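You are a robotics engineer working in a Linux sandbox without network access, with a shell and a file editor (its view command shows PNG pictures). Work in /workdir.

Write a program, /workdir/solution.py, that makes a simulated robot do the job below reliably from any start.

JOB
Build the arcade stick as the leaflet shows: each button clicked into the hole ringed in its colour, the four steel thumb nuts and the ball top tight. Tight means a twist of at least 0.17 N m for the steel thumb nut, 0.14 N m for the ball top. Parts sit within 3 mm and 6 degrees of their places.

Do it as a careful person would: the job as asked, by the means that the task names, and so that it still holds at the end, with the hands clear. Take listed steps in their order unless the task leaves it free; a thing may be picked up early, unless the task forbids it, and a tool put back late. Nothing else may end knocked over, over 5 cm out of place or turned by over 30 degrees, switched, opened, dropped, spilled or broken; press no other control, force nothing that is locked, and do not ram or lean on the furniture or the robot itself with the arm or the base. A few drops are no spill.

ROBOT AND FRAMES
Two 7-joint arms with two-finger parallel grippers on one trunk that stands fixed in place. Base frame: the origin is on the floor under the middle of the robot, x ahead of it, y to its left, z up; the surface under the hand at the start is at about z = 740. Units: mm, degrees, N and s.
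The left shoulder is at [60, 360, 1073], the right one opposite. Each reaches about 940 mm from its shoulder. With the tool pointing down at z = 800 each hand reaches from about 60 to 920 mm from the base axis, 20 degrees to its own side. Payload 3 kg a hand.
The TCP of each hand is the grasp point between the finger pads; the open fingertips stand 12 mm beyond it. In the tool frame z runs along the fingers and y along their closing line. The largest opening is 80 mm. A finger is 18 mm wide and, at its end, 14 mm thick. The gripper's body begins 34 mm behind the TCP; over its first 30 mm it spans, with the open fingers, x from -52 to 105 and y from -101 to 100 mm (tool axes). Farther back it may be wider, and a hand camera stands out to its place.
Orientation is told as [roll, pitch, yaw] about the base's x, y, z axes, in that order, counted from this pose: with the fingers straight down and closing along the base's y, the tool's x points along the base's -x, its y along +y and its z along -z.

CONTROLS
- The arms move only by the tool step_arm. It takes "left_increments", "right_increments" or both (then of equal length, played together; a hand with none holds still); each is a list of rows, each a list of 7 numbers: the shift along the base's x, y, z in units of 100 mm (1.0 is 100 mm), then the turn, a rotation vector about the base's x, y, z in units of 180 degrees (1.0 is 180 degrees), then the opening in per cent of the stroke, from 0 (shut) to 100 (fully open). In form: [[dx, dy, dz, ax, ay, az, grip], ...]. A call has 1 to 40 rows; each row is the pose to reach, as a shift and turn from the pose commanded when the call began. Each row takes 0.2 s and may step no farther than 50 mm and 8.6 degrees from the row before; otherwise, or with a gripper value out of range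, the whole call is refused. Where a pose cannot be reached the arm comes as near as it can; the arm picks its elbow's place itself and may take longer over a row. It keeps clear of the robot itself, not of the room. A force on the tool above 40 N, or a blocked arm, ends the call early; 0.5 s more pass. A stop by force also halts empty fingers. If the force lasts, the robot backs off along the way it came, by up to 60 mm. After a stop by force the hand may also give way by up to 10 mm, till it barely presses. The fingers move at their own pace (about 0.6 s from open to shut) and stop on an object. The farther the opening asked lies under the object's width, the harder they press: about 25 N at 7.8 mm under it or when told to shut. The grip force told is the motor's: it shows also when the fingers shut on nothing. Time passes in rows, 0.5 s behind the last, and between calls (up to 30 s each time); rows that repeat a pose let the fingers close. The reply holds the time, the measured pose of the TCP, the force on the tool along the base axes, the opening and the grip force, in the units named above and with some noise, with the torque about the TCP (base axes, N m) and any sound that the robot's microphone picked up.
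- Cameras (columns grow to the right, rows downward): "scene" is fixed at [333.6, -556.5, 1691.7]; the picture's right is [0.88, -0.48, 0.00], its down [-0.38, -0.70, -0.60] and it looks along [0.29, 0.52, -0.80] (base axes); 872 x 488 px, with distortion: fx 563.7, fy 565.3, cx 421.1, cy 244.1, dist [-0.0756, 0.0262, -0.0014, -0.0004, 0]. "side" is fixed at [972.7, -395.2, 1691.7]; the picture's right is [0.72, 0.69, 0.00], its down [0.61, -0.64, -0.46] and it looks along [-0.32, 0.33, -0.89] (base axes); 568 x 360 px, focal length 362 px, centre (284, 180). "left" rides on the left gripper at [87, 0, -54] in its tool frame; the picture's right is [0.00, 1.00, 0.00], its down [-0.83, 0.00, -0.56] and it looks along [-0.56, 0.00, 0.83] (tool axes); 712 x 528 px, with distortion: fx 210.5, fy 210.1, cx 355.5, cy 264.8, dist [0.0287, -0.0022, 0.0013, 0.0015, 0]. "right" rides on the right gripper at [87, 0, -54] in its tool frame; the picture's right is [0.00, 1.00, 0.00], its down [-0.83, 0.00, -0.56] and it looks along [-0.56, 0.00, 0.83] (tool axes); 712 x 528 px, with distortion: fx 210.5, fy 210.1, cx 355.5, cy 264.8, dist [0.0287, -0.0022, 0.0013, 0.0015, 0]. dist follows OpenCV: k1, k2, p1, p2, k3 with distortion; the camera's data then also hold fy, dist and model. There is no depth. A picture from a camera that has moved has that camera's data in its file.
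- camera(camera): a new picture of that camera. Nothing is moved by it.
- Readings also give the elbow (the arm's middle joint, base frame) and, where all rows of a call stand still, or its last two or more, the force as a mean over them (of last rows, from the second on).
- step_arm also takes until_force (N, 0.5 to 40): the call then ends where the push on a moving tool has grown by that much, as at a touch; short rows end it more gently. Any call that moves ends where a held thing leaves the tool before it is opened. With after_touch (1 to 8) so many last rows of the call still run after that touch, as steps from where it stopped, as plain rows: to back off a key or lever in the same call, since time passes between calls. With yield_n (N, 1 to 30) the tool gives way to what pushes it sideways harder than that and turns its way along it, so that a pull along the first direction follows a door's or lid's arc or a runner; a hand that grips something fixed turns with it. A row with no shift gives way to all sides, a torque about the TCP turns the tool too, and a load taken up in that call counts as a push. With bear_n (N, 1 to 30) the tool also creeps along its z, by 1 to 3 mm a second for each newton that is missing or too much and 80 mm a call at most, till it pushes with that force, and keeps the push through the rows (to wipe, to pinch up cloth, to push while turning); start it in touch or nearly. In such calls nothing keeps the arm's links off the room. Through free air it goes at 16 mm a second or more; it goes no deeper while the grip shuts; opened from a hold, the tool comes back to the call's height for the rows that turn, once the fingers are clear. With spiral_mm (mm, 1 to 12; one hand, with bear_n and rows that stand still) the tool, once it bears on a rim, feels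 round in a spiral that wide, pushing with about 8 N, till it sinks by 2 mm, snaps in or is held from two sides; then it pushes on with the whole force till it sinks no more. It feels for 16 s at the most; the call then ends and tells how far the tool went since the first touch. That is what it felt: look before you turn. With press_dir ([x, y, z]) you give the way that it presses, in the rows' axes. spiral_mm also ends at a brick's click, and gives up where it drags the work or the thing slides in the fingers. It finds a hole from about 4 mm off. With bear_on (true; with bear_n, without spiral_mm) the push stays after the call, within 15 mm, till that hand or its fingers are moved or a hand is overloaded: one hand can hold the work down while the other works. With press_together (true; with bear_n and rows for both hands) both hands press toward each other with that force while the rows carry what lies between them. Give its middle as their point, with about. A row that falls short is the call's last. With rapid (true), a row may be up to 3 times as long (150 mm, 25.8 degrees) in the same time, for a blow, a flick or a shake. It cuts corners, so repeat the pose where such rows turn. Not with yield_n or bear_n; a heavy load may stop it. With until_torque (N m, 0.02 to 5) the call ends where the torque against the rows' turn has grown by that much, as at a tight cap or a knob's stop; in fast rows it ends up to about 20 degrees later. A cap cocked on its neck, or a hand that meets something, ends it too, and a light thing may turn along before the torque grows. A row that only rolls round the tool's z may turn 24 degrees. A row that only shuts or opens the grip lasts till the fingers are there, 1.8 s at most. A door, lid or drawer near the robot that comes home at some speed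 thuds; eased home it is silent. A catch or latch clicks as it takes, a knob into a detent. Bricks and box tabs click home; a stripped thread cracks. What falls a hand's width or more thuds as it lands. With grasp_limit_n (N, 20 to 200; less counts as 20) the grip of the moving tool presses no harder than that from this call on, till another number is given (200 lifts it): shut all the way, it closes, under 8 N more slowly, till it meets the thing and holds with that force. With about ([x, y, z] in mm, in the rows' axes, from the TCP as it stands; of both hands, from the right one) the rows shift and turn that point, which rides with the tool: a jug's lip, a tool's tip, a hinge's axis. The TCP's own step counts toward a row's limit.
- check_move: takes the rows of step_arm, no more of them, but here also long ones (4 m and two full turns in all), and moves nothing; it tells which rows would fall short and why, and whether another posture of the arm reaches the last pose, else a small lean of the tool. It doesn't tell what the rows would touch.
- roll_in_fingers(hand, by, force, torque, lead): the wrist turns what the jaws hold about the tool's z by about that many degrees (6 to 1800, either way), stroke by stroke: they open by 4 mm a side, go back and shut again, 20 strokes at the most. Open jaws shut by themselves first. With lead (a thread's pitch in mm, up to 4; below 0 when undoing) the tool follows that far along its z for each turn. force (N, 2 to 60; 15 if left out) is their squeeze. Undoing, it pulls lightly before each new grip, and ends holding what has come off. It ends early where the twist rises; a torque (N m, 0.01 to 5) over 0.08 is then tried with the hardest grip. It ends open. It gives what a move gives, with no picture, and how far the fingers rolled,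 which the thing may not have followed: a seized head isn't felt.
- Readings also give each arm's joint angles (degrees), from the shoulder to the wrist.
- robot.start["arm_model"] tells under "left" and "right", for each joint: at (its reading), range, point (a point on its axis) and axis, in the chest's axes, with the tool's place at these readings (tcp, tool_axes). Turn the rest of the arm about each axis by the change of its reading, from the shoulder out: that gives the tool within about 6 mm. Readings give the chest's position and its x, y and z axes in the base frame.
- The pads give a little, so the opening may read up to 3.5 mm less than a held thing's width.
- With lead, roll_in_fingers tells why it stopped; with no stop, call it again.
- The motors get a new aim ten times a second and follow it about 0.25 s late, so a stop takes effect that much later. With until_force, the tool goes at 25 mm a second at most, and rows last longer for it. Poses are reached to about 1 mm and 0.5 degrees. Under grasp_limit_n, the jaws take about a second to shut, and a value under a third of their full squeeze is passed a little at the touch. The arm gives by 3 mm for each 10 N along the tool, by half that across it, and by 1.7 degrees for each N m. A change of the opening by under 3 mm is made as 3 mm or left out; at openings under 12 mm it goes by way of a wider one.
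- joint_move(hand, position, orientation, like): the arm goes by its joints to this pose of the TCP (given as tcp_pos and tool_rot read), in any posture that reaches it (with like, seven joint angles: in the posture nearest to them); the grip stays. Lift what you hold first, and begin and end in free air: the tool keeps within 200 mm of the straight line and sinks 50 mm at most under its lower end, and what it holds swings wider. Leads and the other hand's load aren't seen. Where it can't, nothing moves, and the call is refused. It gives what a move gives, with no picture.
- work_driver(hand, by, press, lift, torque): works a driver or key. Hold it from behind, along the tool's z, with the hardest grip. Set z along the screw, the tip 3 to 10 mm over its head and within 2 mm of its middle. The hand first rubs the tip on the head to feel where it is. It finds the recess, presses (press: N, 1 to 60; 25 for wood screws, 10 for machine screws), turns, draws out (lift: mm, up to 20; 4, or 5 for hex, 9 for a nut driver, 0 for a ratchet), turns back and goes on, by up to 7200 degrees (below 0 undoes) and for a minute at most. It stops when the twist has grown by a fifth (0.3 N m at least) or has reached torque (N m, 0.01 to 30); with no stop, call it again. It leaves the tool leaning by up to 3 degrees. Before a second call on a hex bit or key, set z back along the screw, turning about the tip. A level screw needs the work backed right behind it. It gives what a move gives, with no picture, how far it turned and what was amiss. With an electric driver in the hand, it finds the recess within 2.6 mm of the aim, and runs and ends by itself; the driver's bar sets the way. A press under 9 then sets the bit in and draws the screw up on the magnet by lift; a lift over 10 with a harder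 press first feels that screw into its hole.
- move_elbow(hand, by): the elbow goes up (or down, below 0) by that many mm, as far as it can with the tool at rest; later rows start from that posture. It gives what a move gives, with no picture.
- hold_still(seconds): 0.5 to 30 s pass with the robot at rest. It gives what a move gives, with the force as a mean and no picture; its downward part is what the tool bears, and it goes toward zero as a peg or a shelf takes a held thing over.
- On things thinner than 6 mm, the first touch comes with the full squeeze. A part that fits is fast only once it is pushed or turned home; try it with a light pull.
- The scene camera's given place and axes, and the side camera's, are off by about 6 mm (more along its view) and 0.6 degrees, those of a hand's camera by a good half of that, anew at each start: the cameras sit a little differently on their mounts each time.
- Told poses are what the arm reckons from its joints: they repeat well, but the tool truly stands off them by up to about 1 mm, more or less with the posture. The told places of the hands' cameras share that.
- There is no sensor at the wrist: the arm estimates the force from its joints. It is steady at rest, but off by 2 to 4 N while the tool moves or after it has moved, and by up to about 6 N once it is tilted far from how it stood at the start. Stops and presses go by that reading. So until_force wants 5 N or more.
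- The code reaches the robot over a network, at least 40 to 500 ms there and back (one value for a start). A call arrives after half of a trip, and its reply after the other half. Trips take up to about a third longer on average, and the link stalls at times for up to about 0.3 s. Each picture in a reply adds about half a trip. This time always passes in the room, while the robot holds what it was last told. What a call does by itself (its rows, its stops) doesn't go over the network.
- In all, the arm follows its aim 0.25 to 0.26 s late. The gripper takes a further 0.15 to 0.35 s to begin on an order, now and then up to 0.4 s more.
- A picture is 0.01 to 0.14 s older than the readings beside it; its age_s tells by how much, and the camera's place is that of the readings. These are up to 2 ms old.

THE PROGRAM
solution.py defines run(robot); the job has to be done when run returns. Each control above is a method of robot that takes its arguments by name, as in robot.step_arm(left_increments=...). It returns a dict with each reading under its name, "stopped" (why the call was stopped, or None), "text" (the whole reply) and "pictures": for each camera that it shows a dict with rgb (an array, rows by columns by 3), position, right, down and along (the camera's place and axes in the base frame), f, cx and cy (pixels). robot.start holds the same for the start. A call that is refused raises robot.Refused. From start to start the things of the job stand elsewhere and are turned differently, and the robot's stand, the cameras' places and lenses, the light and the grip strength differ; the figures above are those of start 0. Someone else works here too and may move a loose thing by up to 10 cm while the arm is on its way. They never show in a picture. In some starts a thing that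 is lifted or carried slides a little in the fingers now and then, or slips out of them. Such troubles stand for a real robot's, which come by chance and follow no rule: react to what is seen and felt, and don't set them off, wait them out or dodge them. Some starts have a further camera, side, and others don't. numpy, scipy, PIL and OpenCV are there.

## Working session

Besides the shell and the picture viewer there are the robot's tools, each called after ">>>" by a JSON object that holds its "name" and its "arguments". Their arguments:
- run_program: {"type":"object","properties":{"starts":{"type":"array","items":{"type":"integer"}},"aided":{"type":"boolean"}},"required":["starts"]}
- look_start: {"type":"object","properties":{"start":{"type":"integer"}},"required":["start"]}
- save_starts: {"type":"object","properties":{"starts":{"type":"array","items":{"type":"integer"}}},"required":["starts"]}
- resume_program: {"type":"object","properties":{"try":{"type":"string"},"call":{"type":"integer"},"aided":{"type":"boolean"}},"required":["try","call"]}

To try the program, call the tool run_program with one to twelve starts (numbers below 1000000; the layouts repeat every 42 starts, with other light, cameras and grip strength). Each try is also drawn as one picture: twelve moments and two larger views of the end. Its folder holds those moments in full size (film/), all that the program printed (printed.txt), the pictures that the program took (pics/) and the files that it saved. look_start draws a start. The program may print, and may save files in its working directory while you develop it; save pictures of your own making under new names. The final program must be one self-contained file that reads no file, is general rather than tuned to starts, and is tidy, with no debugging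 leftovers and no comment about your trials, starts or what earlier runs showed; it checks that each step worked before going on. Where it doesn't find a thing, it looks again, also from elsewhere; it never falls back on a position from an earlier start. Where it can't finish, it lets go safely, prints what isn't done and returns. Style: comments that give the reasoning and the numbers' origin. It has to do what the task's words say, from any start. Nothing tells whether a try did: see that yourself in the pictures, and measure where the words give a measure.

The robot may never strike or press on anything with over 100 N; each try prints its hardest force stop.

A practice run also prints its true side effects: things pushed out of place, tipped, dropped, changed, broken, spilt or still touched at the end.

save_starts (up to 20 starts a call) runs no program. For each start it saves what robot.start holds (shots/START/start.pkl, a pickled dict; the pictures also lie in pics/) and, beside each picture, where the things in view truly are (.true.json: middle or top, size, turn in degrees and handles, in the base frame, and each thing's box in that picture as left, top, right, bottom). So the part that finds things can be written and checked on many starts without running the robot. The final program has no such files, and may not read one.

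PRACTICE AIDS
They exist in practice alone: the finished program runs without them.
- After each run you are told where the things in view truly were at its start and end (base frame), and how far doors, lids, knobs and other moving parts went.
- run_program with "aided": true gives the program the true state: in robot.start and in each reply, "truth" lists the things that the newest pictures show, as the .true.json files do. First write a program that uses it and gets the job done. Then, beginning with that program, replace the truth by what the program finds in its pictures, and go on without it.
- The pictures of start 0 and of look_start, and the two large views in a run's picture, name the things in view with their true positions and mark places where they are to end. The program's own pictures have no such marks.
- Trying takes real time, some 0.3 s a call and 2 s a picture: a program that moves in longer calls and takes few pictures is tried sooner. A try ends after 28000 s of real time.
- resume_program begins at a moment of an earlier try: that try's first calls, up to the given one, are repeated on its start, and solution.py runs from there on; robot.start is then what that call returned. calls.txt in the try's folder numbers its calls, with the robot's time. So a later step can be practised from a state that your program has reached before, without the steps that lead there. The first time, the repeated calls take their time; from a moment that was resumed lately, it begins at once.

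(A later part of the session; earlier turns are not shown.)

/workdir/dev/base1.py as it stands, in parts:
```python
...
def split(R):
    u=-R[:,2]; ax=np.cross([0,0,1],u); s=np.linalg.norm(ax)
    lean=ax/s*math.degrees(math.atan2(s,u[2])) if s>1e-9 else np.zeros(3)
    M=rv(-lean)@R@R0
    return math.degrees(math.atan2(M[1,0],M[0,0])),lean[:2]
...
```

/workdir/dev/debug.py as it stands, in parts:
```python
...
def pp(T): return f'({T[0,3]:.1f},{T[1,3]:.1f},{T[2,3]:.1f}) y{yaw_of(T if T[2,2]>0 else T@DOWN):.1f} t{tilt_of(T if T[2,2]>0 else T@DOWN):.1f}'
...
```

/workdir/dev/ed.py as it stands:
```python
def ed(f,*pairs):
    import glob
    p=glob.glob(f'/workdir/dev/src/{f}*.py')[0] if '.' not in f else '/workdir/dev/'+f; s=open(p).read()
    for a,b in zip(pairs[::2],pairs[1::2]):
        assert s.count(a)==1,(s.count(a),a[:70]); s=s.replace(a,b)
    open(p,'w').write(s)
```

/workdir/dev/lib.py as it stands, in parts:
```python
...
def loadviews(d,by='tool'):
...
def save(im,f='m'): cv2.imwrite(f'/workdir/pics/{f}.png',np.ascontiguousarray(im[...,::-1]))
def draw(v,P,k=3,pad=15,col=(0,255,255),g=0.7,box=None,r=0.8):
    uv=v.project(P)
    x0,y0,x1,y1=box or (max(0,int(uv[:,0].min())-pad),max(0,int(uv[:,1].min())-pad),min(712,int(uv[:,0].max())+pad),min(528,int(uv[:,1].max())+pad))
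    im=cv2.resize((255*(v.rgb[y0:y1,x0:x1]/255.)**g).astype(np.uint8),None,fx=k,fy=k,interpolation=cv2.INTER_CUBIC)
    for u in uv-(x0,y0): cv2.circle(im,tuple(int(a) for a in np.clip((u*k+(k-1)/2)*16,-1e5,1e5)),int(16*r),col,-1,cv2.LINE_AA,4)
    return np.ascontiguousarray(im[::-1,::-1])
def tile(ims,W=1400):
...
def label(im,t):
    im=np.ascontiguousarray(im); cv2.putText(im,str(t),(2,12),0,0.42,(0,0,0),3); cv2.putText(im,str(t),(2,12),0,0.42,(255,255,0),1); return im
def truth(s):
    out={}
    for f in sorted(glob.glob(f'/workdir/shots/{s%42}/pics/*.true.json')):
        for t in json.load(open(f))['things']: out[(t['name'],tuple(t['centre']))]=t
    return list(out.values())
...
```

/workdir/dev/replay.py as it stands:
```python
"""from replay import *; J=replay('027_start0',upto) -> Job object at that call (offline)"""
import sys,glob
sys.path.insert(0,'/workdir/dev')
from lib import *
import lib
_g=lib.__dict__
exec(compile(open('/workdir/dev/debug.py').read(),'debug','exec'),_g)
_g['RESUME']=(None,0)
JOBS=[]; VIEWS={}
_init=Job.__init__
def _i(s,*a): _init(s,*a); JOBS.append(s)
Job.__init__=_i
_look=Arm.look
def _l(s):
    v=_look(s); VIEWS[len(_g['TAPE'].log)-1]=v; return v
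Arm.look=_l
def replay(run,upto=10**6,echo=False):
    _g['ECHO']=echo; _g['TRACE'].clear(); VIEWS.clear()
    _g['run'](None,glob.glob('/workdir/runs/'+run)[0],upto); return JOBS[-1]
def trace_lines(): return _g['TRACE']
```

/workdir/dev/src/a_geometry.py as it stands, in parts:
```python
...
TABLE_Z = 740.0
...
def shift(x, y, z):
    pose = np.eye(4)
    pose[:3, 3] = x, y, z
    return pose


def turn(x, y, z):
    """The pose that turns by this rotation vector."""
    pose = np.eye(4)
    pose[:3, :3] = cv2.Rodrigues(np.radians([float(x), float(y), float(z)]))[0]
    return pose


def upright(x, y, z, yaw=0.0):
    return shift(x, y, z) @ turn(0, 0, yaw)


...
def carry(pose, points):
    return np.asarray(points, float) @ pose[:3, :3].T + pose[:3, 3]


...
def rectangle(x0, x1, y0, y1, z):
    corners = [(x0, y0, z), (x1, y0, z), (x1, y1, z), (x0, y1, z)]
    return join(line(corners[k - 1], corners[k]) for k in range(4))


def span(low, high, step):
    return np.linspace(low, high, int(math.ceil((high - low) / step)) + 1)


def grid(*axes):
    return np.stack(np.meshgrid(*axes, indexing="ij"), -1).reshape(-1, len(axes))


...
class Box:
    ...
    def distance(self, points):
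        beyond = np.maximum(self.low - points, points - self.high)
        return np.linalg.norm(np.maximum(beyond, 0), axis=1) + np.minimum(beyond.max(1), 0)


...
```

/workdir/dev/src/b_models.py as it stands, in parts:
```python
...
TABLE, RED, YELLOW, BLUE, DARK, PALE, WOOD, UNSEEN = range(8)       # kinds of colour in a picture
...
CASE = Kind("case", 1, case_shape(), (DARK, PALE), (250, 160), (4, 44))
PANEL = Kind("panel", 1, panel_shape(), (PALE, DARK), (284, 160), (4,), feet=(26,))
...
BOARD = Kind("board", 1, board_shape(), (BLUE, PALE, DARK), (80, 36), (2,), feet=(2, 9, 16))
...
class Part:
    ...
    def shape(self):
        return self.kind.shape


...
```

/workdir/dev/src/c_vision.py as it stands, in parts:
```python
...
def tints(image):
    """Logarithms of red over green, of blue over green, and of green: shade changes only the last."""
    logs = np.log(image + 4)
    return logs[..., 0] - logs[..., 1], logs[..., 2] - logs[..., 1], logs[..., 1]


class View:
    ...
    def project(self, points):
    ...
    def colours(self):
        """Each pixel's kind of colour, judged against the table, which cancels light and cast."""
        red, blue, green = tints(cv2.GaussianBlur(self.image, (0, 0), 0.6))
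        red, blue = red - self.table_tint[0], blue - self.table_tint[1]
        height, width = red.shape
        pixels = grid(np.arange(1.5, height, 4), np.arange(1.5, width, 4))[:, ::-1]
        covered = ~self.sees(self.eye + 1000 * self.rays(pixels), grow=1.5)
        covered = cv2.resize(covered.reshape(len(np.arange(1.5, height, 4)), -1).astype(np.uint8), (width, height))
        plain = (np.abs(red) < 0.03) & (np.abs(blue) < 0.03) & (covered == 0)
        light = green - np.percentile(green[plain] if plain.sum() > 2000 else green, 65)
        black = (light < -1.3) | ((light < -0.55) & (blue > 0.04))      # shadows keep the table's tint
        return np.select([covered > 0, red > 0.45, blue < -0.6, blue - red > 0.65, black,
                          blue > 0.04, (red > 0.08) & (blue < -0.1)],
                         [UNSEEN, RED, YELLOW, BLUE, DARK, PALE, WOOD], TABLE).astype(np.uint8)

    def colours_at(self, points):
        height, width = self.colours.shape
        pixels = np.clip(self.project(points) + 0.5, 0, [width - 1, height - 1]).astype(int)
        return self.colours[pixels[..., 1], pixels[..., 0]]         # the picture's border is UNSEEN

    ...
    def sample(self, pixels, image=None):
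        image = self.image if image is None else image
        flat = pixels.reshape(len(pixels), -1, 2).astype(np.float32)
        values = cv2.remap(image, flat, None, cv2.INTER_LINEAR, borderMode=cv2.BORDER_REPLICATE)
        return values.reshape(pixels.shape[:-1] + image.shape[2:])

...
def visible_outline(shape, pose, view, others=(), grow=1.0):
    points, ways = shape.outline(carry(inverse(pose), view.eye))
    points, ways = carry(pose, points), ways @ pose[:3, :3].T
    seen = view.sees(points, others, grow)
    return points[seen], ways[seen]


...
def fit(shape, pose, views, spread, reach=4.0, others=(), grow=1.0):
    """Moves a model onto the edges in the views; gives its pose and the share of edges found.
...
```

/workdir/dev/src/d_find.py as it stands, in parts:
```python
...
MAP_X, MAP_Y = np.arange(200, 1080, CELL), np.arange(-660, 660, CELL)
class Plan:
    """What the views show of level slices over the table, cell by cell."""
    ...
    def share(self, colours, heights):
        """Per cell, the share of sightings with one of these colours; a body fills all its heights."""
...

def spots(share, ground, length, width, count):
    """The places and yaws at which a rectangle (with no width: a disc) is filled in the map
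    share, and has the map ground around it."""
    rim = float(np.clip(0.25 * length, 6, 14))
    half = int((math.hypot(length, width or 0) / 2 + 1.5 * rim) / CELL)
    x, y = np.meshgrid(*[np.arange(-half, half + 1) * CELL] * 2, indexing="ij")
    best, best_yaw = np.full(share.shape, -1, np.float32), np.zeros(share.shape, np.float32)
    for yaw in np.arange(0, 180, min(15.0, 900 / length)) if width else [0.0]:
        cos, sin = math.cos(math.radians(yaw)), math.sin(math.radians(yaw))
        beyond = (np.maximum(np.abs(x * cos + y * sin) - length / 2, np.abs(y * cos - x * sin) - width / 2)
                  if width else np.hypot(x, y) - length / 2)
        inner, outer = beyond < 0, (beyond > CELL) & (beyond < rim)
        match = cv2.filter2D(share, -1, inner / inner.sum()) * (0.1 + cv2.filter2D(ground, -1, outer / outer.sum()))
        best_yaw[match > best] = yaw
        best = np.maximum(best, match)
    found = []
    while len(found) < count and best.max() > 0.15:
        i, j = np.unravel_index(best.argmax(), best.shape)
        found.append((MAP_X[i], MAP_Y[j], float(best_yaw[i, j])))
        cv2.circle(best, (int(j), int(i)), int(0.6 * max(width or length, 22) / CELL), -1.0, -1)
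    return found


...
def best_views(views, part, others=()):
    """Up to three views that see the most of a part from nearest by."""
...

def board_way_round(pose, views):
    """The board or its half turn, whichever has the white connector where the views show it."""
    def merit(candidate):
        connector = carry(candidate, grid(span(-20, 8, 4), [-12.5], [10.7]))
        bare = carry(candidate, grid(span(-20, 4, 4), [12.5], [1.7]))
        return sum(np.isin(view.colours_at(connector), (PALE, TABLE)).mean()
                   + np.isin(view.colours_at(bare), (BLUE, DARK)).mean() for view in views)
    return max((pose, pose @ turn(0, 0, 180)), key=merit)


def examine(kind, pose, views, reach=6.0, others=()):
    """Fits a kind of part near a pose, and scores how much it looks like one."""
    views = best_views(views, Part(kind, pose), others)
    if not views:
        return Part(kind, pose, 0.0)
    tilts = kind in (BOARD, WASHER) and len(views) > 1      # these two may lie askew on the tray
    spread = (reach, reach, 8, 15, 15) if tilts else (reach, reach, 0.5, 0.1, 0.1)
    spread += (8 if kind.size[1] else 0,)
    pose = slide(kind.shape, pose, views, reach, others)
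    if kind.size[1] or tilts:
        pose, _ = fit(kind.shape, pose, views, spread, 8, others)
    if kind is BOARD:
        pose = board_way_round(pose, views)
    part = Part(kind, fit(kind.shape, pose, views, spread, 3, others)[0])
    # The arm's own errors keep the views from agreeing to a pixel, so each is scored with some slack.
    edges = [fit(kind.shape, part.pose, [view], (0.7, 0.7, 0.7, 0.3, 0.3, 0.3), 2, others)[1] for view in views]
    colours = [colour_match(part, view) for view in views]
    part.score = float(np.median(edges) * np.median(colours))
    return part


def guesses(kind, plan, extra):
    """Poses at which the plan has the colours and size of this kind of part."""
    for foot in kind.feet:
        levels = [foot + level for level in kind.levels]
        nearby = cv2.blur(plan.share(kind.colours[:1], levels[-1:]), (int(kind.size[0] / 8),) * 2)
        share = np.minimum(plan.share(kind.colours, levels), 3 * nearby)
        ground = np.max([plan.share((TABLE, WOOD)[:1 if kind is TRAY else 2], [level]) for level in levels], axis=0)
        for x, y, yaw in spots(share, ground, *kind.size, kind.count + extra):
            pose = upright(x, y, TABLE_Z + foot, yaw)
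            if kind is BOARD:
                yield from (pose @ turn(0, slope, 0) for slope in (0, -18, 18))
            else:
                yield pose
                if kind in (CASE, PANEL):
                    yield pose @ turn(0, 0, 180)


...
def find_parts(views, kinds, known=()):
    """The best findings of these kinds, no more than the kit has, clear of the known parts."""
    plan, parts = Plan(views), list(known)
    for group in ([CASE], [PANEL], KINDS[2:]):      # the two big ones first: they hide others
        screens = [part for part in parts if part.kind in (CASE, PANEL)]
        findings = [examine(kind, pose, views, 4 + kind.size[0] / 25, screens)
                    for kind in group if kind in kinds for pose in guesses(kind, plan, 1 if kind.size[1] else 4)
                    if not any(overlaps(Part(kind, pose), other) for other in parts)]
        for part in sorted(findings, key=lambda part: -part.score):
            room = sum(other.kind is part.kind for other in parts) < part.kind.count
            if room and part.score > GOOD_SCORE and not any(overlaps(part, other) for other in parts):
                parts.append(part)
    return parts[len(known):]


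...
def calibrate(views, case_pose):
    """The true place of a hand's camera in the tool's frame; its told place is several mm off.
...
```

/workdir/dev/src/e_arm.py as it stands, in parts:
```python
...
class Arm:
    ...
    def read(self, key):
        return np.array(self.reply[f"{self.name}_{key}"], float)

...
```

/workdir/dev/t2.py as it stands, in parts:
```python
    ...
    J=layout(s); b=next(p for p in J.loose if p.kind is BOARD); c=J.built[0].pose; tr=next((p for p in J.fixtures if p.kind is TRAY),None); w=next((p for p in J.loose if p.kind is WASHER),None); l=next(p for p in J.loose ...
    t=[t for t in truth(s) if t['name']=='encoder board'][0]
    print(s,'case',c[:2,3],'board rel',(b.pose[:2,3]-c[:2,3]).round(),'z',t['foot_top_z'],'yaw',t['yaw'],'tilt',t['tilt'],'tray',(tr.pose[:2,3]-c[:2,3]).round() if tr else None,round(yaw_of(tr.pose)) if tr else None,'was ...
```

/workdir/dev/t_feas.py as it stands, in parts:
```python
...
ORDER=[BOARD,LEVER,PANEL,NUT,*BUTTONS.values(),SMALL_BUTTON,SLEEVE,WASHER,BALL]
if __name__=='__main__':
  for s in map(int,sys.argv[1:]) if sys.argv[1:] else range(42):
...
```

View /workdir/pics/m.png

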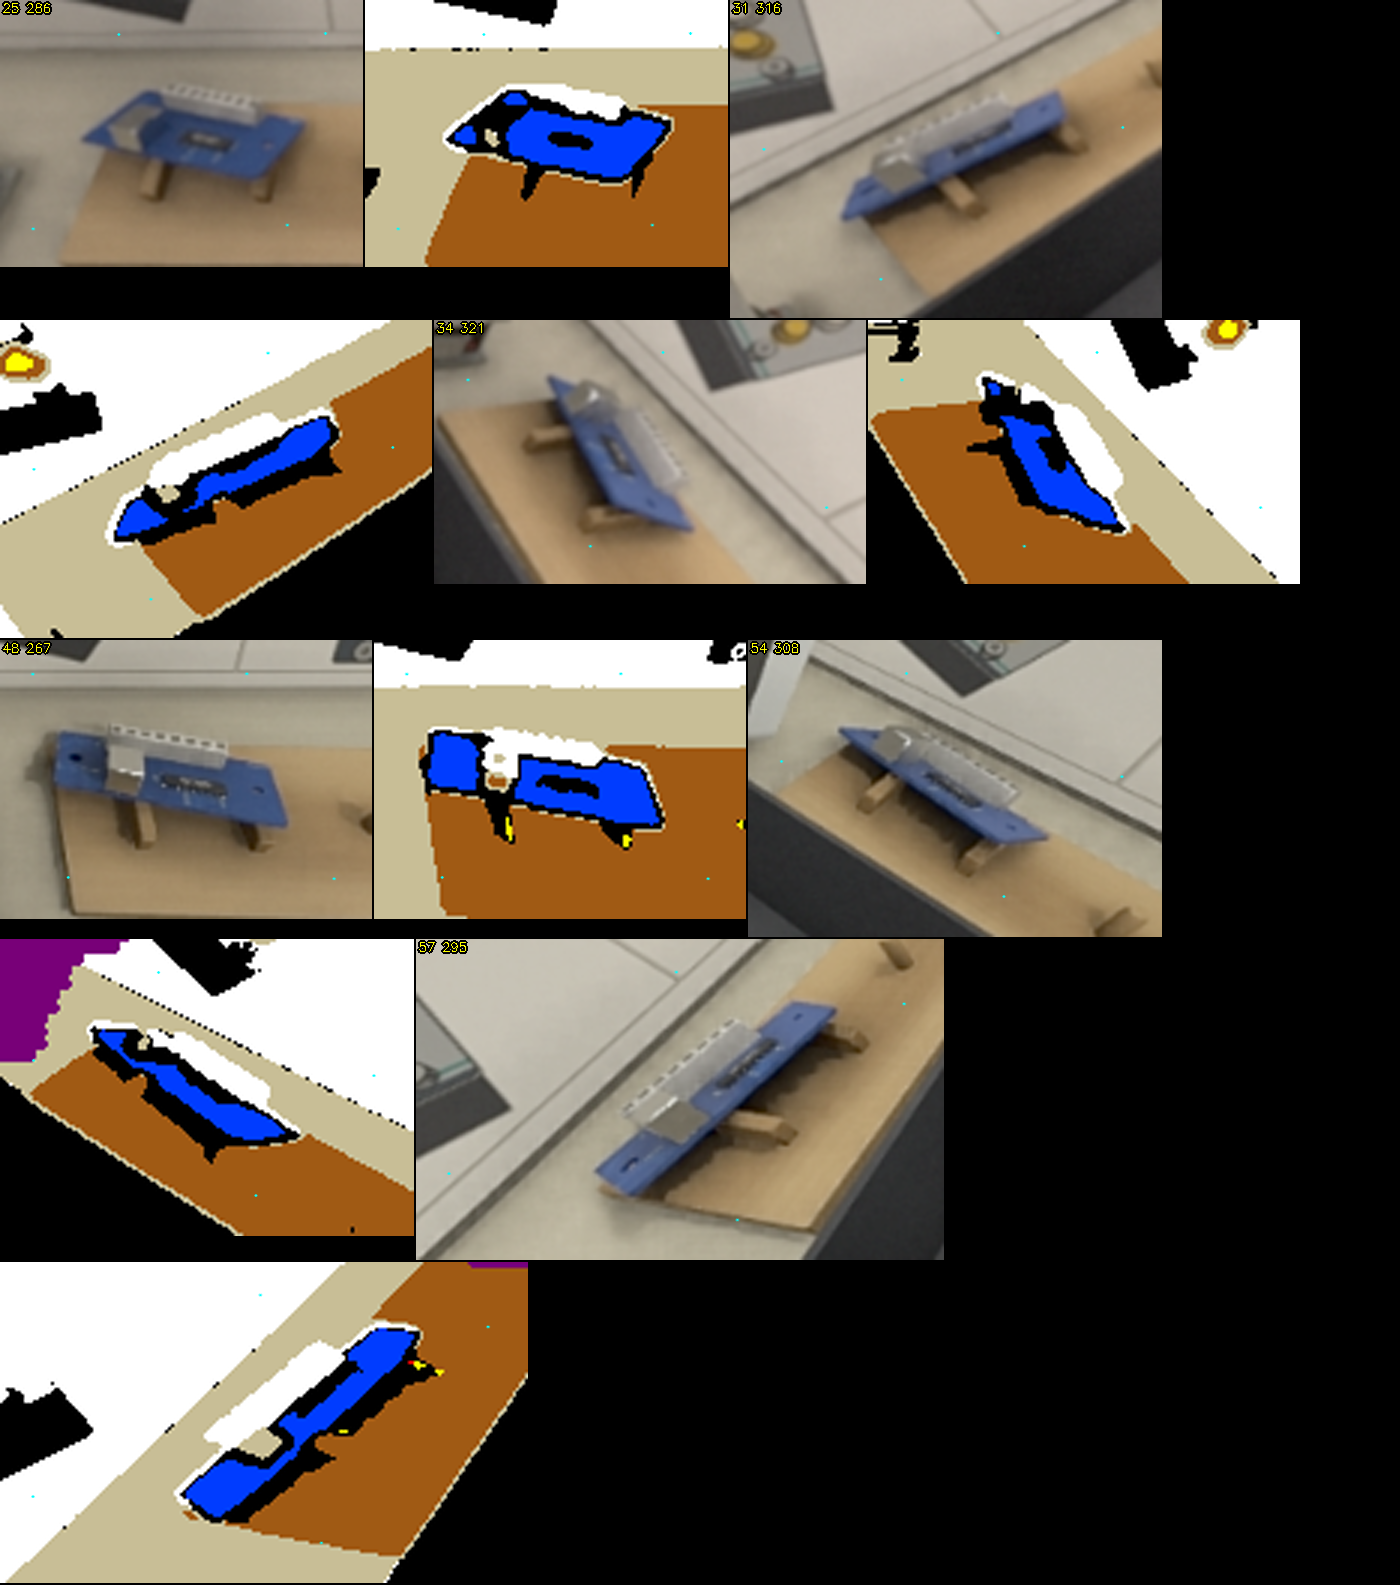

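```bash
cd /workdir/dev; python3 - <<'E'
from ed import ed
ed('d','''def board_way_round(pose, views):
    """The board or its half turn, whichever has the white connector where the views show it."""
    def merit(candidate):
        connector = carry(candidate, grid(span(-20, 8, 4), [-12.5], [10.7]))
        bare = carry(candidate, grid(span(-20, 4, 4), [12.5], [1.7]))
        return sum(np.isin(view.colours_at(connector), (PALE, TABLE)).mean()
                   + np.isin(view.colours_at(bare), (BLUE, DARK)).mean() for view in views)
    return max((pose, pose @ turn(0, 0, 180)), key=merit)
''','''def board_poses(place, views):
    """The board may lie any way round and askew on the tray's rails. For each quarter turn, a cloud
    of poses is drawn in, round by round, on those that have blue on the board's face and not beside it."""
    face = grid(span(-37, 37, 7), span(-15, 15, 7), [1.7])
    face = face[[min(solid.distance(point[None])[0] for solid in BOARD.shape.solids[1:]) > 2 for point in face]]
    tops = np.concatenate([grid(span(-18, 18, 6), [-12.5], [10.7]), grid([13, 19], [5, 13], [11.7])])
    groups = face, rectangle(-42, 42, -20, 20, 1.7)[0], tops
    points = np.concatenate(groups)
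    weights = np.concatenate([np.full(len(group), weight / len(group)) for group, weight in zip(groups, (1, -1, -0.4))])
    maps = [cv2.GaussianBlur((view.colours == BLUE).astype(np.float32), (0, 0), 1.0) for view in views]
    chance = np.random.default_rng(0)
    for yaw in range(0, 360, 90):
        middle, spread = np.array([*place, yaw, 0, 0]), np.diag([9.0, 9, 5, 30, 13, 13]) ** 2
        for _ in range(12):
            tries = chance.multivariate_normal(middle, spread, 400)
            turns = Rotation.from_euler("ZYX", tries[:, 3:], degrees=True).as_matrix()
            spots = points @ turns.transpose(0, 2, 1) + tries[:, None, :3]
            merit = sum(view.sample(view.project(spots), blue) @ weights for view, blue in zip(views, maps))
            best = tries[np.argsort(-merit)[:50]]
            middle, spread = best.mean(0), 1.3 * np.cov(best.T)
        yield upright(*middle[:4]) @ turn(0, middle[4], 0) @ turn(middle[5], 0, 0)
''','''    if kind is BOARD:
        pose = board_way_round(pose, views)
''','',
'''    for foot in kind.feet:
        levels''','''    if kind is BOARD:
        blue = np.max([plan.share((BLUE,), [foot]) for foot in kind.feet], axis=0)
        for x, y, _ in spots(blue, np.ones_like(blue), 40, 0, 3 + extra):       # two may be the blue buttons
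            views = best_views(plan.views, Part(kind, upright(x, y, TABLE_Z + 12)))
            yield from board_poses((x, y, TABLE_Z + 12), views) if views else ()
        return
    for foot in kind.feet:
        levels''','''            if kind is BOARD:
                yield from (pose @ turn(0, slope, 0) for slope in (0, -18, 18))
            else:
                yield pose
                if kind in (CASE, PANEL):
                    yield pose @ turn(0, 0, 180)
''','''            yield pose
            if kind in (CASE, PANEL):
                yield pose @ turn(0, 0, 180)
''')
E
cat > t4.py <<'E'
from replay import *
def survey_views(run):
    if run.startswith('025'):
        V,M=loadviews(glob.glob('/workdir/runs/'+run)[0]); case=find_parts([v for v in V if v.hand=='right'][:6],[CASE])[0]
        for h in M: calibrate([v for v in V if v.hand==h],case.pose)
        return V,examine(CASE,case.pose,V)
    J=replay(run,61); return [v for c,v in VIEWS.items() if c>8],J.built[0]
if __name__=='__main__':
  ims=[]
  for run in sys.argv[1:]:
    s=int(run.split('start')[1]); V,case=survey_views(run); t=[t for t in truth(s) if t['name']=='encoder board'][0]
    t0=time.time(); plan=Plan(V); F=sorted([examine(BOARD,p,V,7,[case]) for p in guesses(BOARD,plan,1)],key=lambda p:-p.score)
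    print(run,t['centre'],t['yaw'],t['tilt'],f'{time.time()-t0:.1f}s')
    for p in F[:4]: print('   ',pp(p.pose@shift(0,0,6)),round(p.score,2))
    for v in best_views(V,F[0],[case])[:2]: ims.append(label(draw(v,visible_outline(BOARD.shape,F[0].pose,v)[0],k=3,pad=8),run))
  save(tile(ims))
E
python3 t4.py 028_start0 028_start5 025_start{4,7,9,10,12,13,41}
```

```text
028_start0 [819.0, 66.0, 759.0] 74.0 21 2.2s
    (761.9,540.0,778.8) yaw 52.6 tilt 55.0 0.46
    (761.7,539.8,778.9) yaw 52.8 tilt 55.2 0.45
    (730.5,520.8,767.5) yaw -113.0 tilt 62.9 0.38
    (737.0,522.4,768.2) yaw -112.5 tilt 49.4 0.34
028_start5 [796.0, 19.0, 761.0] -92.0 0 2.2s
    (759.8,490.1,779.3) yaw 53.8 tilt 54.8 0.42
    (763.2,492.5,771.3) yaw 46.8 tilt 40.8 0.42
    (749.5,482.6,751.1) yaw 179.0 tilt 80.1 0.4
    (742.0,481.9,758.1) yaw -103.5 tilt 73.2 0.35
025_start4 [747.0, -74.0, 756.0] -159.0 22 3.1s
    (721.2,639.7,741.6) yaw 64.1 tilt 55.8 0.45
    (713.9,624.8,750.6) yaw 63.3 tilt 53.9 0.41
    (721.4,635.8,733.4) yaw -82.0 tilt 77.4 0.4
    (703.2,592.5,754.2) yaw -91.2 tilt 94.4 0.37
025_start7 [744.0, -265.0, 762.0] -88.0 2 3.2s
    (620.3,638.3,758.8) yaw 94.6 tilt 21.7 0.34
    (537.0,608.6,751.3) yaw 141.8 tilt 10.9 0.3
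    (537.1,608.9,751.4) yaw 142.3 tilt 10.8 0.29
    (619.0,640.1,759.7) yaw 96.7 tilt 30.8 0.29
025_start9 [755.0, 96.0, 759.0] 52.0 20 3.0s
    (727.5,638.8,739.0) yaw 68.2 tilt 53.4 0.49
    (710.9,617.0,763.2) yaw 59.0 tilt 57.1 0.48
    (704.3,593.2,753.7) yaw -73.9 tilt 90.2 0.45
    (705.1,610.3,746.2) yaw -82.0 tilt 79.9 0.44
025_start10 [711.0, 23.0, 757.0] 93.0 21 3.0s
    (553.5,642.6,749.3) yaw 15.0 tilt 42.7 0.4
    (535.0,642.0,750.7) yaw 155.4 tilt 36.8 0.38
    (534.6,643.7,749.7) yaw 154.9 tilt 37.4 0.36
    (544.6,635.4,754.7) yaw 141.5 tilt 40.6 0.34
025_start12 [724.0, -104.0, 746.0] -97.0 0 3.1s
    (712.2,618.1,749.8) yaw 56.0 tilt 50.2 0.52
    (695.0,584.3,783.9) yaw 65.4 tilt 57.5 0.5
    (709.4,609.5,755.4) yaw 60.6 tilt 59.8 0.44
    (700.5,590.9,753.8) yaw -96.3 tilt 39.3 0.38
025_start13 [739.0, -128.0, 764.0] -70.0 4 3.1s
    (712.6,558.2,756.7) yaw 56.4 tilt 61.8 0.48
    (713.6,564.8,721.8) yaw -94.2 tilt 73.4 0.37
    (715.2,580.1,756.5) yaw 75.7 tilt 56.5 0.37
    (716.6,631.8,765.7) yaw 142.0 tilt 31.1 0.34
025_start41 [720.0, -136.0, 752.0] -91.0 0 2.9s
    (547.7,654.7,755.8) yaw -79.6 tilt 26.1 0.46
    (545.0,656.3,754.9) yaw -72.2 tilt 26.6 0.4
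    (614.0,633.6,743.6) yaw 95.1 tilt 28.0 0.32
    (543.0,656.9,750.1) yaw 143.1 tilt 18.0 0.31
```

```bash
cd /workdir/dev; python3 - <<'E'
from ed import ed
ed('d','''def spots(share, ground, length, width, count):
    """The places and yaws at which a rectangle (with no width: a disc) is filled in the map
    share, and has the map ground around it."""''','''def spots(share, ground, length, width, count, last_y):
    """The places and yaws at which a rectangle (with no width: a disc) is filled in the map
    share, and has the map ground around it."""''',
'''    found = []
    while len(found) < count''','''    found, best[:, MAP_Y > last_y] = [], -1
    while len(found) < count''',
'''def guesses(kind, plan, extra):
    """Poses at which the plan has the colours and size of this kind of part."""
''','''def guesses(kind, plan, last_y):
    """Poses at which the plan has the colours and size of this kind of part."""
''','40, 0, 3 + extra):       # two may be the blue buttons','40, 0, 5, last_y):      # some are blue buttons or print',
'kind.count + extra):','kind.count + (2 if kind.size[1] else 4), last_y):',
'''        findings = [examine''','''        # Farther to the case's left than the panel ever lies stands other people's work, with blue boards.
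        last_y = next((part.pose[1, 3] + 430 for part in parts if part.kind is CASE), math.inf)
        findings = [examine''','guesses(kind, plan, 1 if kind.size[1] else 4)','guesses(kind, plan, last_y)')
ed('t4.py','guesses(BOARD,plan,1)','guesses(BOARD,plan,case.pose[1,3]+430)')
E
python3 t4.py 028_start0 028_start5 025_start{4,7,9,10,12,13,41}
```

```text
028_start0 [819.0, 66.0, 759.0] 74.0 21 2.8s
    (818.0,65.9,759.7) yaw 72.0 tilt 19.8 0.83
    (818.0,65.9,759.6) yaw 72.0 tilt 19.9 0.83
    (818.1,65.8,759.6) yaw 71.9 tilt 20.1 0.83
    (818.0,65.9,759.6) yaw 72.0 tilt 19.7 0.81
028_start5 [796.0, 19.0, 761.0] -92.0 0 3.1s
    (796.9,19.1,760.8) yaw -91.3 tilt 2.3 0.87
    (796.9,19.1,760.8) yaw -91.3 tilt 2.3 0.86
    (796.9,19.1,760.8) yaw -91.3 tilt 2.2 0.86
    (796.6,19.3,761.2) yaw 88.6 tilt 1.6 0.76
025_start4 [747.0, -74.0, 756.0] -159.0 22 3.6s
    (784.2,-55.5,745.4) yaw 6.8 tilt 45.5 0.31
    (785.0,-61.9,746.7) yaw -21.2 tilt 49.2 0.31
    (775.6,-57.9,760.4) yaw 178.1 tilt 51.6 0.31
    (785.0,-61.9,746.6) yaw -21.2 tilt 49.2 0.29
025_start7 [744.0, -265.0, 762.0] -88.0 2 3.5s
    (753.2,-266.4,761.4) yaw 91.3 tilt 28.8 0.5
    (746.2,-266.3,762.9) yaw -89.5 tilt 10.5 0.5
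    (753.2,-266.4,761.5) yaw 90.9 tilt 28.8 0.46
    (438.7,-375.4,768.4) yaw 140.4 tilt 74.2 0.45
025_start9 [755.0, 96.0, 759.0] 52.0 20 3.6s
    (754.6,95.6,759.2) yaw 50.6 tilt 20.2 0.64
    (754.6,95.6,759.1) yaw 50.7 tilt 20.2 0.64
    (754.6,95.6,759.1) yaw 50.5 tilt 19.9 0.63
    (754.6,95.6,759.1) yaw 50.6 tilt 20.2 0.63
025_start10 [711.0, 23.0, 757.0] 93.0 21 3.7s
    (721.1,49.4,761.0) yaw 9.8 tilt 73.7 0.43
    (723.5,48.0,748.3) yaw 16.9 tilt 77.3 0.32
    (704.0,-6.8,738.7) yaw -154.5 tilt 62.8 0.3
    (720.8,-183.6,748.4) yaw -68.8 tilt 61.9 0.27
025_start12 [724.0, -104.0, 746.0] -97.0 0 3.8s
    (724.0,-103.6,745.4) yaw -96.7 tilt 1.7 0.91
    (724.0,-103.6,745.4) yaw -96.7 tilt 1.7 0.91
    (723.8,-103.5,745.2) yaw 83.3 tilt 2.9 0.69
    (723.8,-103.5,745.2) yaw 83.3 tilt 2.8 0.67
025_start13 [739.0, -128.0, 764.0] -70.0 4 3.5s
    (738.8,-127.0,762.4) yaw -70.9 tilt 6.8 0.72
    (738.8,-127.0,762.4) yaw -70.9 tilt 6.9 0.72
    (739.3,-126.8,762.3) yaw -71.5 tilt 6.8 0.7
    (739.9,-126.6,763.6) yaw 110.3 tilt 7.5 0.65
025_start41 [720.0, -136.0, 752.0] -91.0 0 3.6s
    (721.6,-135.8,749.6) yaw -91.0 tilt 2.0 0.82
    (721.6,-135.8,749.6) yaw -91.1 tilt 2.0 0.8
    (721.6,-135.8,749.6) yaw 88.9 tilt 2.0 0.71
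    (721.6,-135.8,749.6) yaw 88.9 tilt 2.0 0.71
```

```bash
cd /workdir/dev; cat > t5.py <<'E'
from t4 import *
ims=[]
for run in sys.argv[1:]:
    s=int(run.split('start')[1]); V,case=survey_views(run); t=[t for t in truth(s) if t['name']=='encoder board'][0]
    P=np.array([t['centre']])+grid([-40,40],[-40,40],[0])
    for v in best_views(V,Part(BOARD,upright(*t['centre'])),[case]):
        ims.append(label(draw(v,P,k=2,pad=8),f'{run} {np.linalg.norm(v.eye-P.mean(0)):.0f}'))
        w=copy.copy(v); w.rgb=PAL[v.colours]; ims.append(draw(w,P,k=2,pad=8,g=1))
save(tile(ims))
E
python3 t5.py 025_start{4,7,10}
```

```text
(no output)
```

View /workdir/pics/m.png

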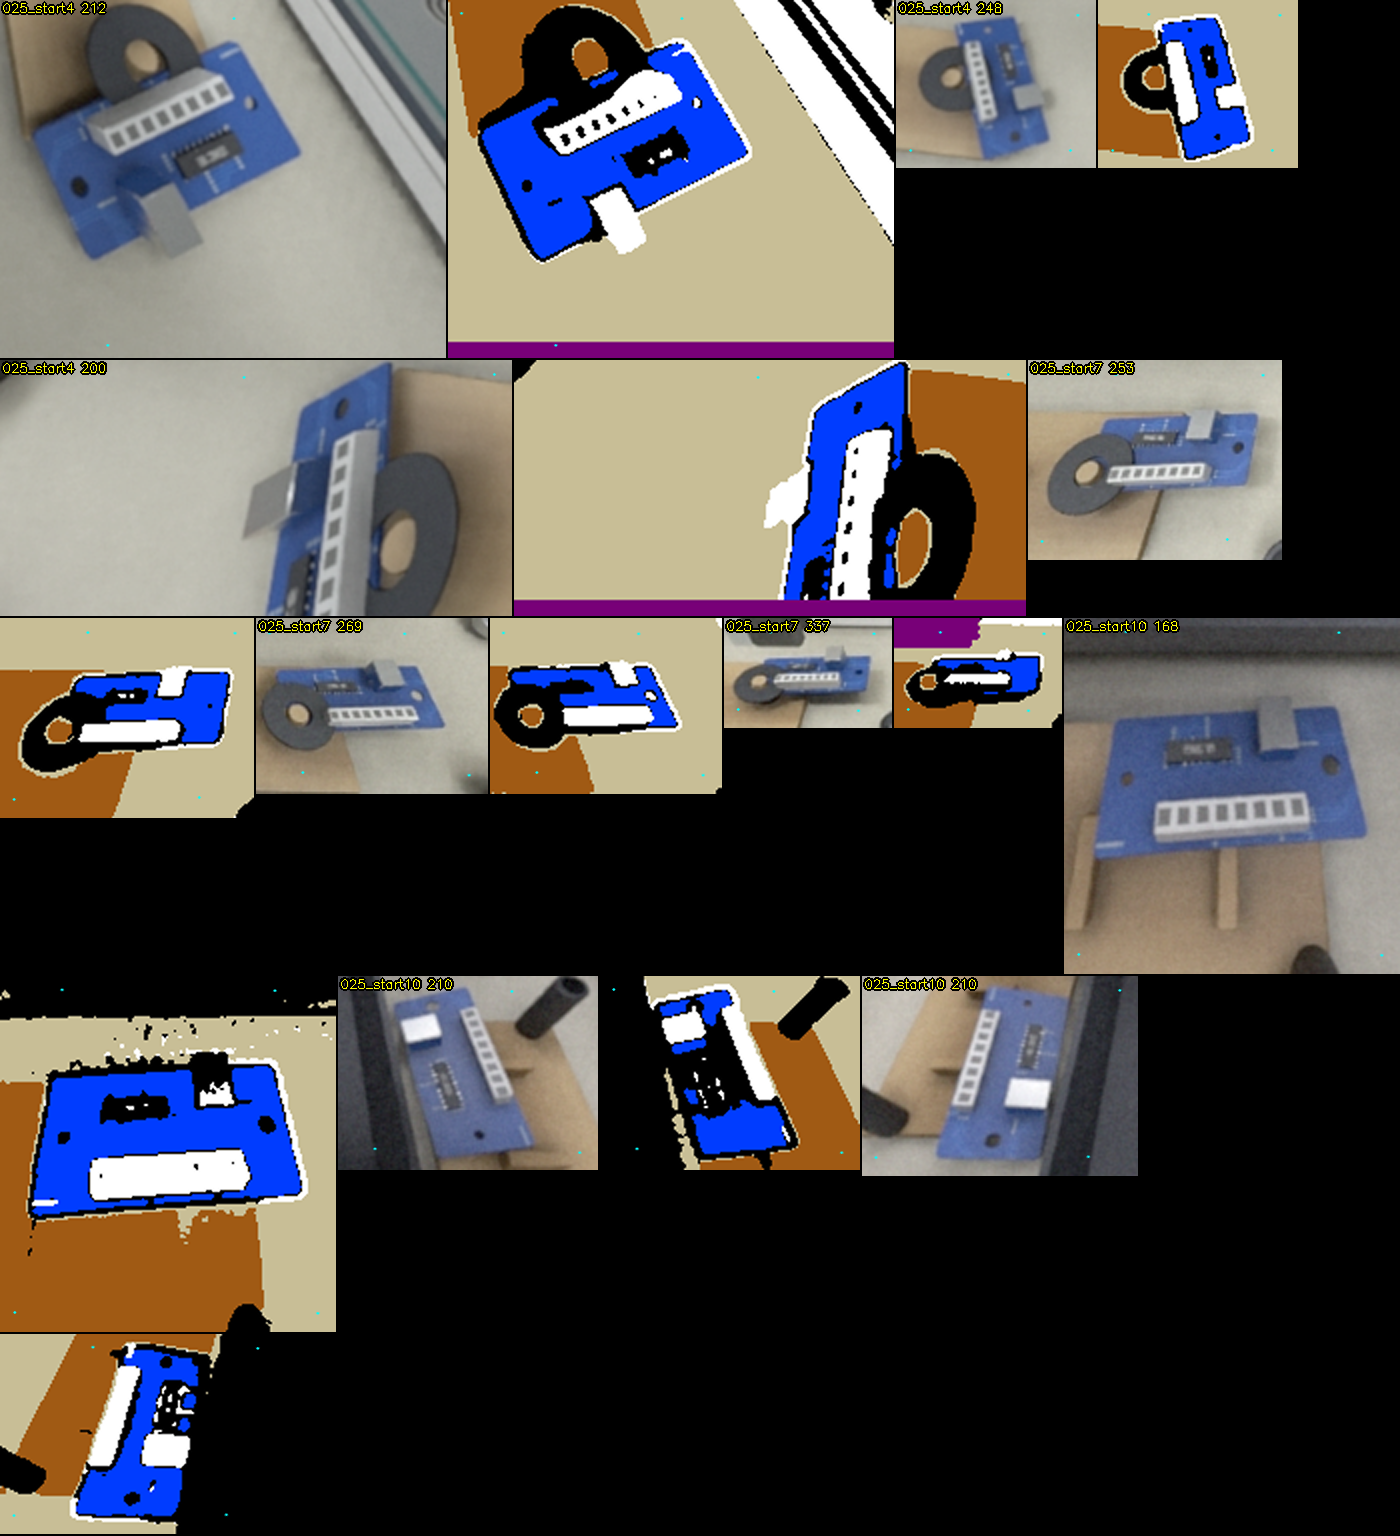

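```bash
cd /workdir/dev; cat > t6.py <<'E'
from t4 import *
for run in sys.argv[1:]:
    s=int(run.split('start')[1]); V,case=survey_views(run); t=[t for t in truth(s) if t['name']=='encoder board'][0]
    plan=Plan(V); blue=np.max([plan.share((BLUE,), [foot]) for foot in BOARD.feet], axis=0)
    print(run,t['centre'],[(int(x),int(y)) for x,y,_ in spots(blue,np.ones_like(blue),40,0,5,case.pose[1,3]+430)])
    T=upright(*t['centre'],t['yaw'])@shift(0,0,-5)
    def br(v,P):
        r,b,_=tints(v.sample(v.project(P))); return b-r-(v.table_tint[1]-v.table_tint[0])
    print('   board',[np.percentile(br(v,carry(T,grid([-36,-28,28,36],[-12,-6,6,12],[0]))),[25,75]).round(2).tolist() for v in best_views(V,Part(BOARD,T),[case])],
      'case',[np.percentile(br(v,carry(case.pose,grid(span(-110,110,10),span(-60,60,10),[6]))),[50,98]).round(2).tolist() for v in best_views(V,case)][:2])
E
python3 t6.py 028_start0 028_start5 025_start{4,7,9,10,12,13,41}
```

```text
028_start0 [819.0, 66.0, 759.0] [(836, -248), (814, 50), (524, -292), (818, 74), (852, -266)]
   board [[0.75, 1.13], [0.12, 1.08], [0.01, 0.94]] case [[0.22, 0.24], [0.22, 0.24]]
028_start5 [796.0, 19.0, 761.0] [(734, -210), (610, -256), (808, -2), (804, 46), (812, 22)]
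   board [[1.07, 1.18], [1.09, 1.18], [1.16, 1.28]] case [[0.21, 0.26], [0.2, 0.24]]
025_start4 [747.0, -74.0, 756.0] [(476, -270), (606, -152), (720, -80), (776, -62), (486, -292)]
   board [[0.97, 1.26], [1.08, 1.18], [0.07, 1.19]] case [[0.2, 0.24], [0.21, 0.26]]
025_start7 [744.0, -265.0, 762.0] [(440, -378), (384, -148), (752, -290), (758, -266), (446, -402)]
   board [[0.21, 1.04], [0.11, 0.96], [0.26, 1.14]] case [[0.21, 0.27], [0.21, 0.29]]
025_start9 [755.0, 96.0, 759.0] [(612, -152), (526, -264), (748, 86), (762, 106), (536, -286)]
   board [[-0.0, 1.2], [0.16, 0.92], [-0.01, 0.79]] case [[0.22, 0.26], [0.23, 0.26]]
025_start10 [711.0, 23.0, 757.0] [(718, -178), (430, -12), (716, -2), (406, -14), (714, 46)]
   board [[1.02, 1.05], [0.65, 0.75], [0.69, 0.85]] case [[0.23, 0.31], [0.22, 0.28]]
025_start12 [724.0, -104.0, 746.0] [(542, -220), (440, -16), (726, -82), (720, -126), (734, -106)]
   board [[1.0, 1.09], [0.85, 0.94], [0.11, 1.16]] case [[0.2, 0.23], [0.21, 0.23]]
025_start13 [739.0, -128.0, 764.0] [(372, -236), (438, -16), (756, -142), (746, -120), (730, -102)]
   board [[0.77, 1.15], [0.58, 1.18], [0.21, 1.12]] case [[0.24, 0.26], [0.23, 0.25]]
025_start41 [720.0, -136.0, 752.0] [(382, -290), (388, 16), (720, -158), (722, -112), (730, -136)]
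   board [[0.95, 1.08], [0.87, 1.06], [0.91, 1.19]] case [[0.2, 0.27], [0.2, 0.24]]
```

```bash
cd /workdir/dev; python3 - <<'E'
from ed import ed
ed('c','blue - red > 0.65','blue - red > 0.5')
ed('d','''np.ones_like(blue), 40, 0, 5, last_y):      # some are blue buttons or print
            views = best_views(plan.views, Part(kind, upright(x, y, TABLE_Z + 12)))''','''np.ones_like(blue), 70, 0, 3, last_y):      # two may be the blue buttons
            views = best_views(plan.views, Part(kind, upright(x, y, TABLE_Z + 12)), screens)''',
'def guesses(kind, plan, last_y):','def guesses(kind, plan, screens):','guesses(kind, plan, last_y)','guesses(kind, plan, screens)',
'''        # Farther to the case's left than the panel ever lies stands other people's work, with blue boards.
        last_y = next((part.pose[1, 3] + 430 for part in parts if part.kind is CASE), math.inf)
''','',
'''    if kind is BOARD:
        blue''','''    # Beyond the panel's place, to the case's left, stands other people's work with boards of its own.
    last_y = next((part.pose[1, 3] + 430 for part in screens if part.kind is CASE), math.inf)
    if kind is BOARD:
        blue''','np.diag([9.0, 9, 5, 30, 13, 13])','np.diag([12.0, 12, 5, 30, 13, 13])')
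ed('t4.py','case.pose[1,3]+430','[case]')
E
python3 t4.py 028_start0 028_start5 025_start{4,7,9,10,12,13,41}
```

```text
028_start0 [819.0, 66.0, 759.0] 74.0 21 2.4s
    (818.0,65.9,759.6) yaw 72.1 tilt 19.8 0.83
    (818.0,65.9,759.6) yaw 71.9 tilt 19.9 0.83
    (818.0,65.9,759.6) yaw 72.0 tilt 19.9 0.81
    (805.4,68.8,750.9) yaw -103.4 tilt 40.3 0.27
028_start5 [796.0, 19.0, 761.0] -92.0 0 2.5s
    (796.9,19.1,760.8) yaw -91.3 tilt 2.2 0.86
    (797.6,19.0,760.5) yaw 87.4 tilt 2.6 0.67
    (807.0,37.9,756.3) yaw 86.5 tilt 33.1 0.27
    (802.7,56.1,756.8) yaw 52.5 tilt 32.4 0.23
025_start4 [747.0, -74.0, 756.0] -159.0 22 2.8s
    (746.6,-73.6,756.2) yaw -158.0 tilt 21.3 0.89
    (747.4,-75.5,755.2) yaw 20.7 tilt 23.7 0.55
    (747.4,-75.4,755.2) yaw 20.8 tilt 23.9 0.53
    (717.0,-90.1,735.7) yaw -109.7 tilt 61.6 0.19
025_start7 [744.0, -265.0, 762.0] -88.0 2 2.6s
    (744.2,-266.2,762.4) yaw -87.9 tilt 2.0 0.61
    (753.2,-266.3,761.4) yaw 91.0 tilt 28.9 0.5
    (753.2,-266.4,761.3) yaw 91.1 tilt 28.7 0.5
    (741.4,-292.7,759.1) yaw -112.7 tilt 61.0 0.33
025_start9 [755.0, 96.0, 759.0] 52.0 20 2.8s
    (754.6,95.6,759.1) yaw 50.5 tilt 20.1 0.68
    (754.6,95.6,759.2) yaw 50.5 tilt 20.1 0.62
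    (750.7,96.6,767.0) yaw -125.1 tilt 41.5 0.31
    (750.6,96.6,767.0) yaw -124.9 tilt 41.6 0.28
025_start10 [711.0, 23.0, 757.0] 93.0 21 2.9s
    (711.6,22.8,758.2) yaw 93.4 tilt 20.4 0.96
    (711.6,22.8,758.3) yaw 93.4 tilt 20.5 0.96
    (711.7,22.9,758.3) yaw -86.7 tilt 20.6 0.66
    (710.1,-153.5,752.7) yaw 94.8 tilt 32.4 0.23
025_start12 [724.0, -104.0, 746.0] -97.0 0 2.9s
    (724.0,-103.6,745.4) yaw -96.7 tilt 1.7 0.91
    (724.0,-103.6,745.4) yaw -96.7 tilt 1.7 0.91
    (737.2,-90.8,739.3) yaw 70.2 tilt 31.2 0.18
    (448.9,-30.7,753.9) yaw -48.1 tilt 40.7 0.18
025_start13 [739.0, -128.0, 764.0] -70.0 4 2.6s
    (740.3,-126.5,761.9) yaw -72.6 tilt 7.0 0.58
    (761.8,-150.7,754.3) yaw -0.5 tilt 48.0 0.47
    (745.6,-119.8,765.6) yaw 114.6 tilt 25.5 0.35
    (745.6,-119.6,765.9) yaw 114.3 tilt 24.5 0.32
025_start41 [720.0, -136.0, 752.0] -91.0 0 2.2s
    (721.5,-135.8,749.6) yaw -91.0 tilt 2.0 0.82
    (721.5,-135.8,749.6) yaw 89.0 tilt 2.0 0.77
    (735.0,-165.3,739.5) yaw -29.6 tilt 59.5 0.28
    (721.9,-120.7,749.7) yaw 87.3 tilt 25.0 0.28
```

```bash
cd /workdir/dev; python3 - <<'E'
import re
p='/workdir/dev/src/d_find.py'; s=open(p).read()
a=s.index('def board_poses'); b=s.index('def examine')
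s=s[:a]+'''def board_merit(views):
    """A function that rates poses of the board by the blue on its face, beside it and on its two sockets."""
    face = grid(span(-37, 37, 7), span(-15, 15, 7), [1.7])
    face = face[np.min([solid.distance(face) for solid in BOARD.shape.solids[1:]], axis=0) > 2]
    sockets = np.concatenate([grid(span(-18, 18, 6), [-12.5], [10.7]), grid([13, 19], [5, 13], [11.7])])
    groups = face, rectangle(-42, 42, -20, 20, 1.7)[0], sockets
    points = np.concatenate(groups)
    weights = np.concatenate([np.full(len(group), weight / len(group)) for group, weight in zip(groups, (1, -1, -0.4))])
    maps = [cv2.GaussianBlur((view.colours == BLUE).astype(np.float32), (0, 0), 1.0) for view in views]

    def merit(turns, places):
        moved = points @ turns.transpose(0, 2, 1) + places[:, None]
        return sum(view.sample(view.project(moved), blue) @ weights for view, blue in zip(views, maps))
    return merit


def board_pose(place, views):
    """The board may lie any way round, and askew on the tray's rails by up to about 30 degrees.
    From each of eight yaws, a cloud of random poses is drawn in on its best, round by round."""
    merit, chance, found = board_merit(views), np.random.default_rng(0), []
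    for yaw in range(0, 360, 45):
        middle, spread = np.array([*place, yaw, 0, 0]), np.diag([12.0, 12, 5, 15, 13, 13]) ** 2
        for _ in range(12):
            tries = chance.multivariate_normal(middle, spread, 400)
            tries[:, 4:] = np.clip(tries[:, 4:], -35, 35)
            merits = merit(Rotation.from_euler("ZYX", tries[:, 3:], degrees=True).as_matrix(), tries[:, :3])
            best = tries[np.argsort(-merits)[:50]]
            middle, spread = best.mean(0), 1.3 * np.cov(best.T)
        found.append((merits.max(), *middle))
    _, x, y, z, yaw, pitch, roll = max(found)
    return upright(x, y, z, yaw) @ turn(0, pitch, 0) @ turn(roll, 0, 0)


'''+s[b:]
open(p,'w').write(s)
from ed import ed
ed('d','''            yield from board_poses((x, y, TABLE_Z + 12), views) if views else ()
''','''            if views:
                yield board_pose((x, y, TABLE_Z + 12), views)
''','''    part = Part(kind, fit(kind.shape, pose, views, spread, 3, others)[0])''','''    if kind is BOARD:       # its outline is the same after a half turn, its sockets are not
        both = np.array([pose, pose @ turn(0, 0, 180)])
        pose = both[board_merit(views)(both[:, :3, :3], both[:, :3, 3]).argmax()]
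    part = Part(kind, fit(kind.shape, pose, views, spread, 3, others)[0])''')
ed('t4.py','F[:4]','F[:2]')
E
python3 t4.py 028_start0 028_start5 025_start{4,7,9,10,12,13,41}
```

```text
028_start0 [819.0, 66.0, 759.0] 74.0 21 2.3s
    (818.0,65.9,759.6) yaw 71.9 tilt 20.0 0.83
    (830.1,-247.0,764.8) yaw 13.1 tilt 37.4 0.16
028_start5 [796.0, 19.0, 761.0] -92.0 0 2.2s
    (796.9,19.1,760.8) yaw -91.3 tilt 2.2 0.86
    (748.8,-199.3,756.4) yaw 29.7 tilt 34.3 0.18
025_start4 [747.0, -74.0, 756.0] -159.0 22 2.5s
    (746.6,-73.6,756.2) yaw -158.0 tilt 21.3 0.89
    (607.3,-170.9,753.0) yaw -77.8 tilt 29.9 0.15
025_start7 [744.0, -265.0, 762.0] -88.0 2 2.3s
    (744.2,-266.3,762.3) yaw -87.9 tilt 1.9 0.6
    (443.8,-394.8,759.7) yaw -65.8 tilt 21.4 0.26
025_start9 [755.0, 96.0, 759.0] 52.0 20 2.4s
    (754.5,95.5,759.2) yaw 50.5 tilt 20.1 0.64
    (542.1,-261.1,756.6) yaw 27.9 tilt 31.3 0.17
025_start10 [711.0, 23.0, 757.0] 93.0 21 2.6s
    (711.6,22.8,758.3) yaw 93.4 tilt 20.4 0.96
    (443.9,-26.2,742.3) yaw -50.6 tilt 38.8 0.16
025_start12 [724.0, -104.0, 746.0] -97.0 0 2.5s
    (724.0,-103.6,745.4) yaw -96.7 tilt 1.7 0.91
    (453.4,-31.3,747.8) yaw -50.7 tilt 38.1 0.19
025_start13 [739.0, -128.0, 764.0] -70.0 4 2.5s
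    (738.9,-126.9,762.4) yaw -71.1 tilt 6.9 0.7
    (366.0,-236.3,756.9) yaw -112.2 tilt 55.4 0.23
025_start41 [720.0, -136.0, 752.0] -91.0 0 2.5s
    (721.6,-135.8,749.6) yaw -91.0 tilt 2.0 0.8
    (373.6,-309.3,747.4) yaw -102.6 tilt 41.7 0.2
```

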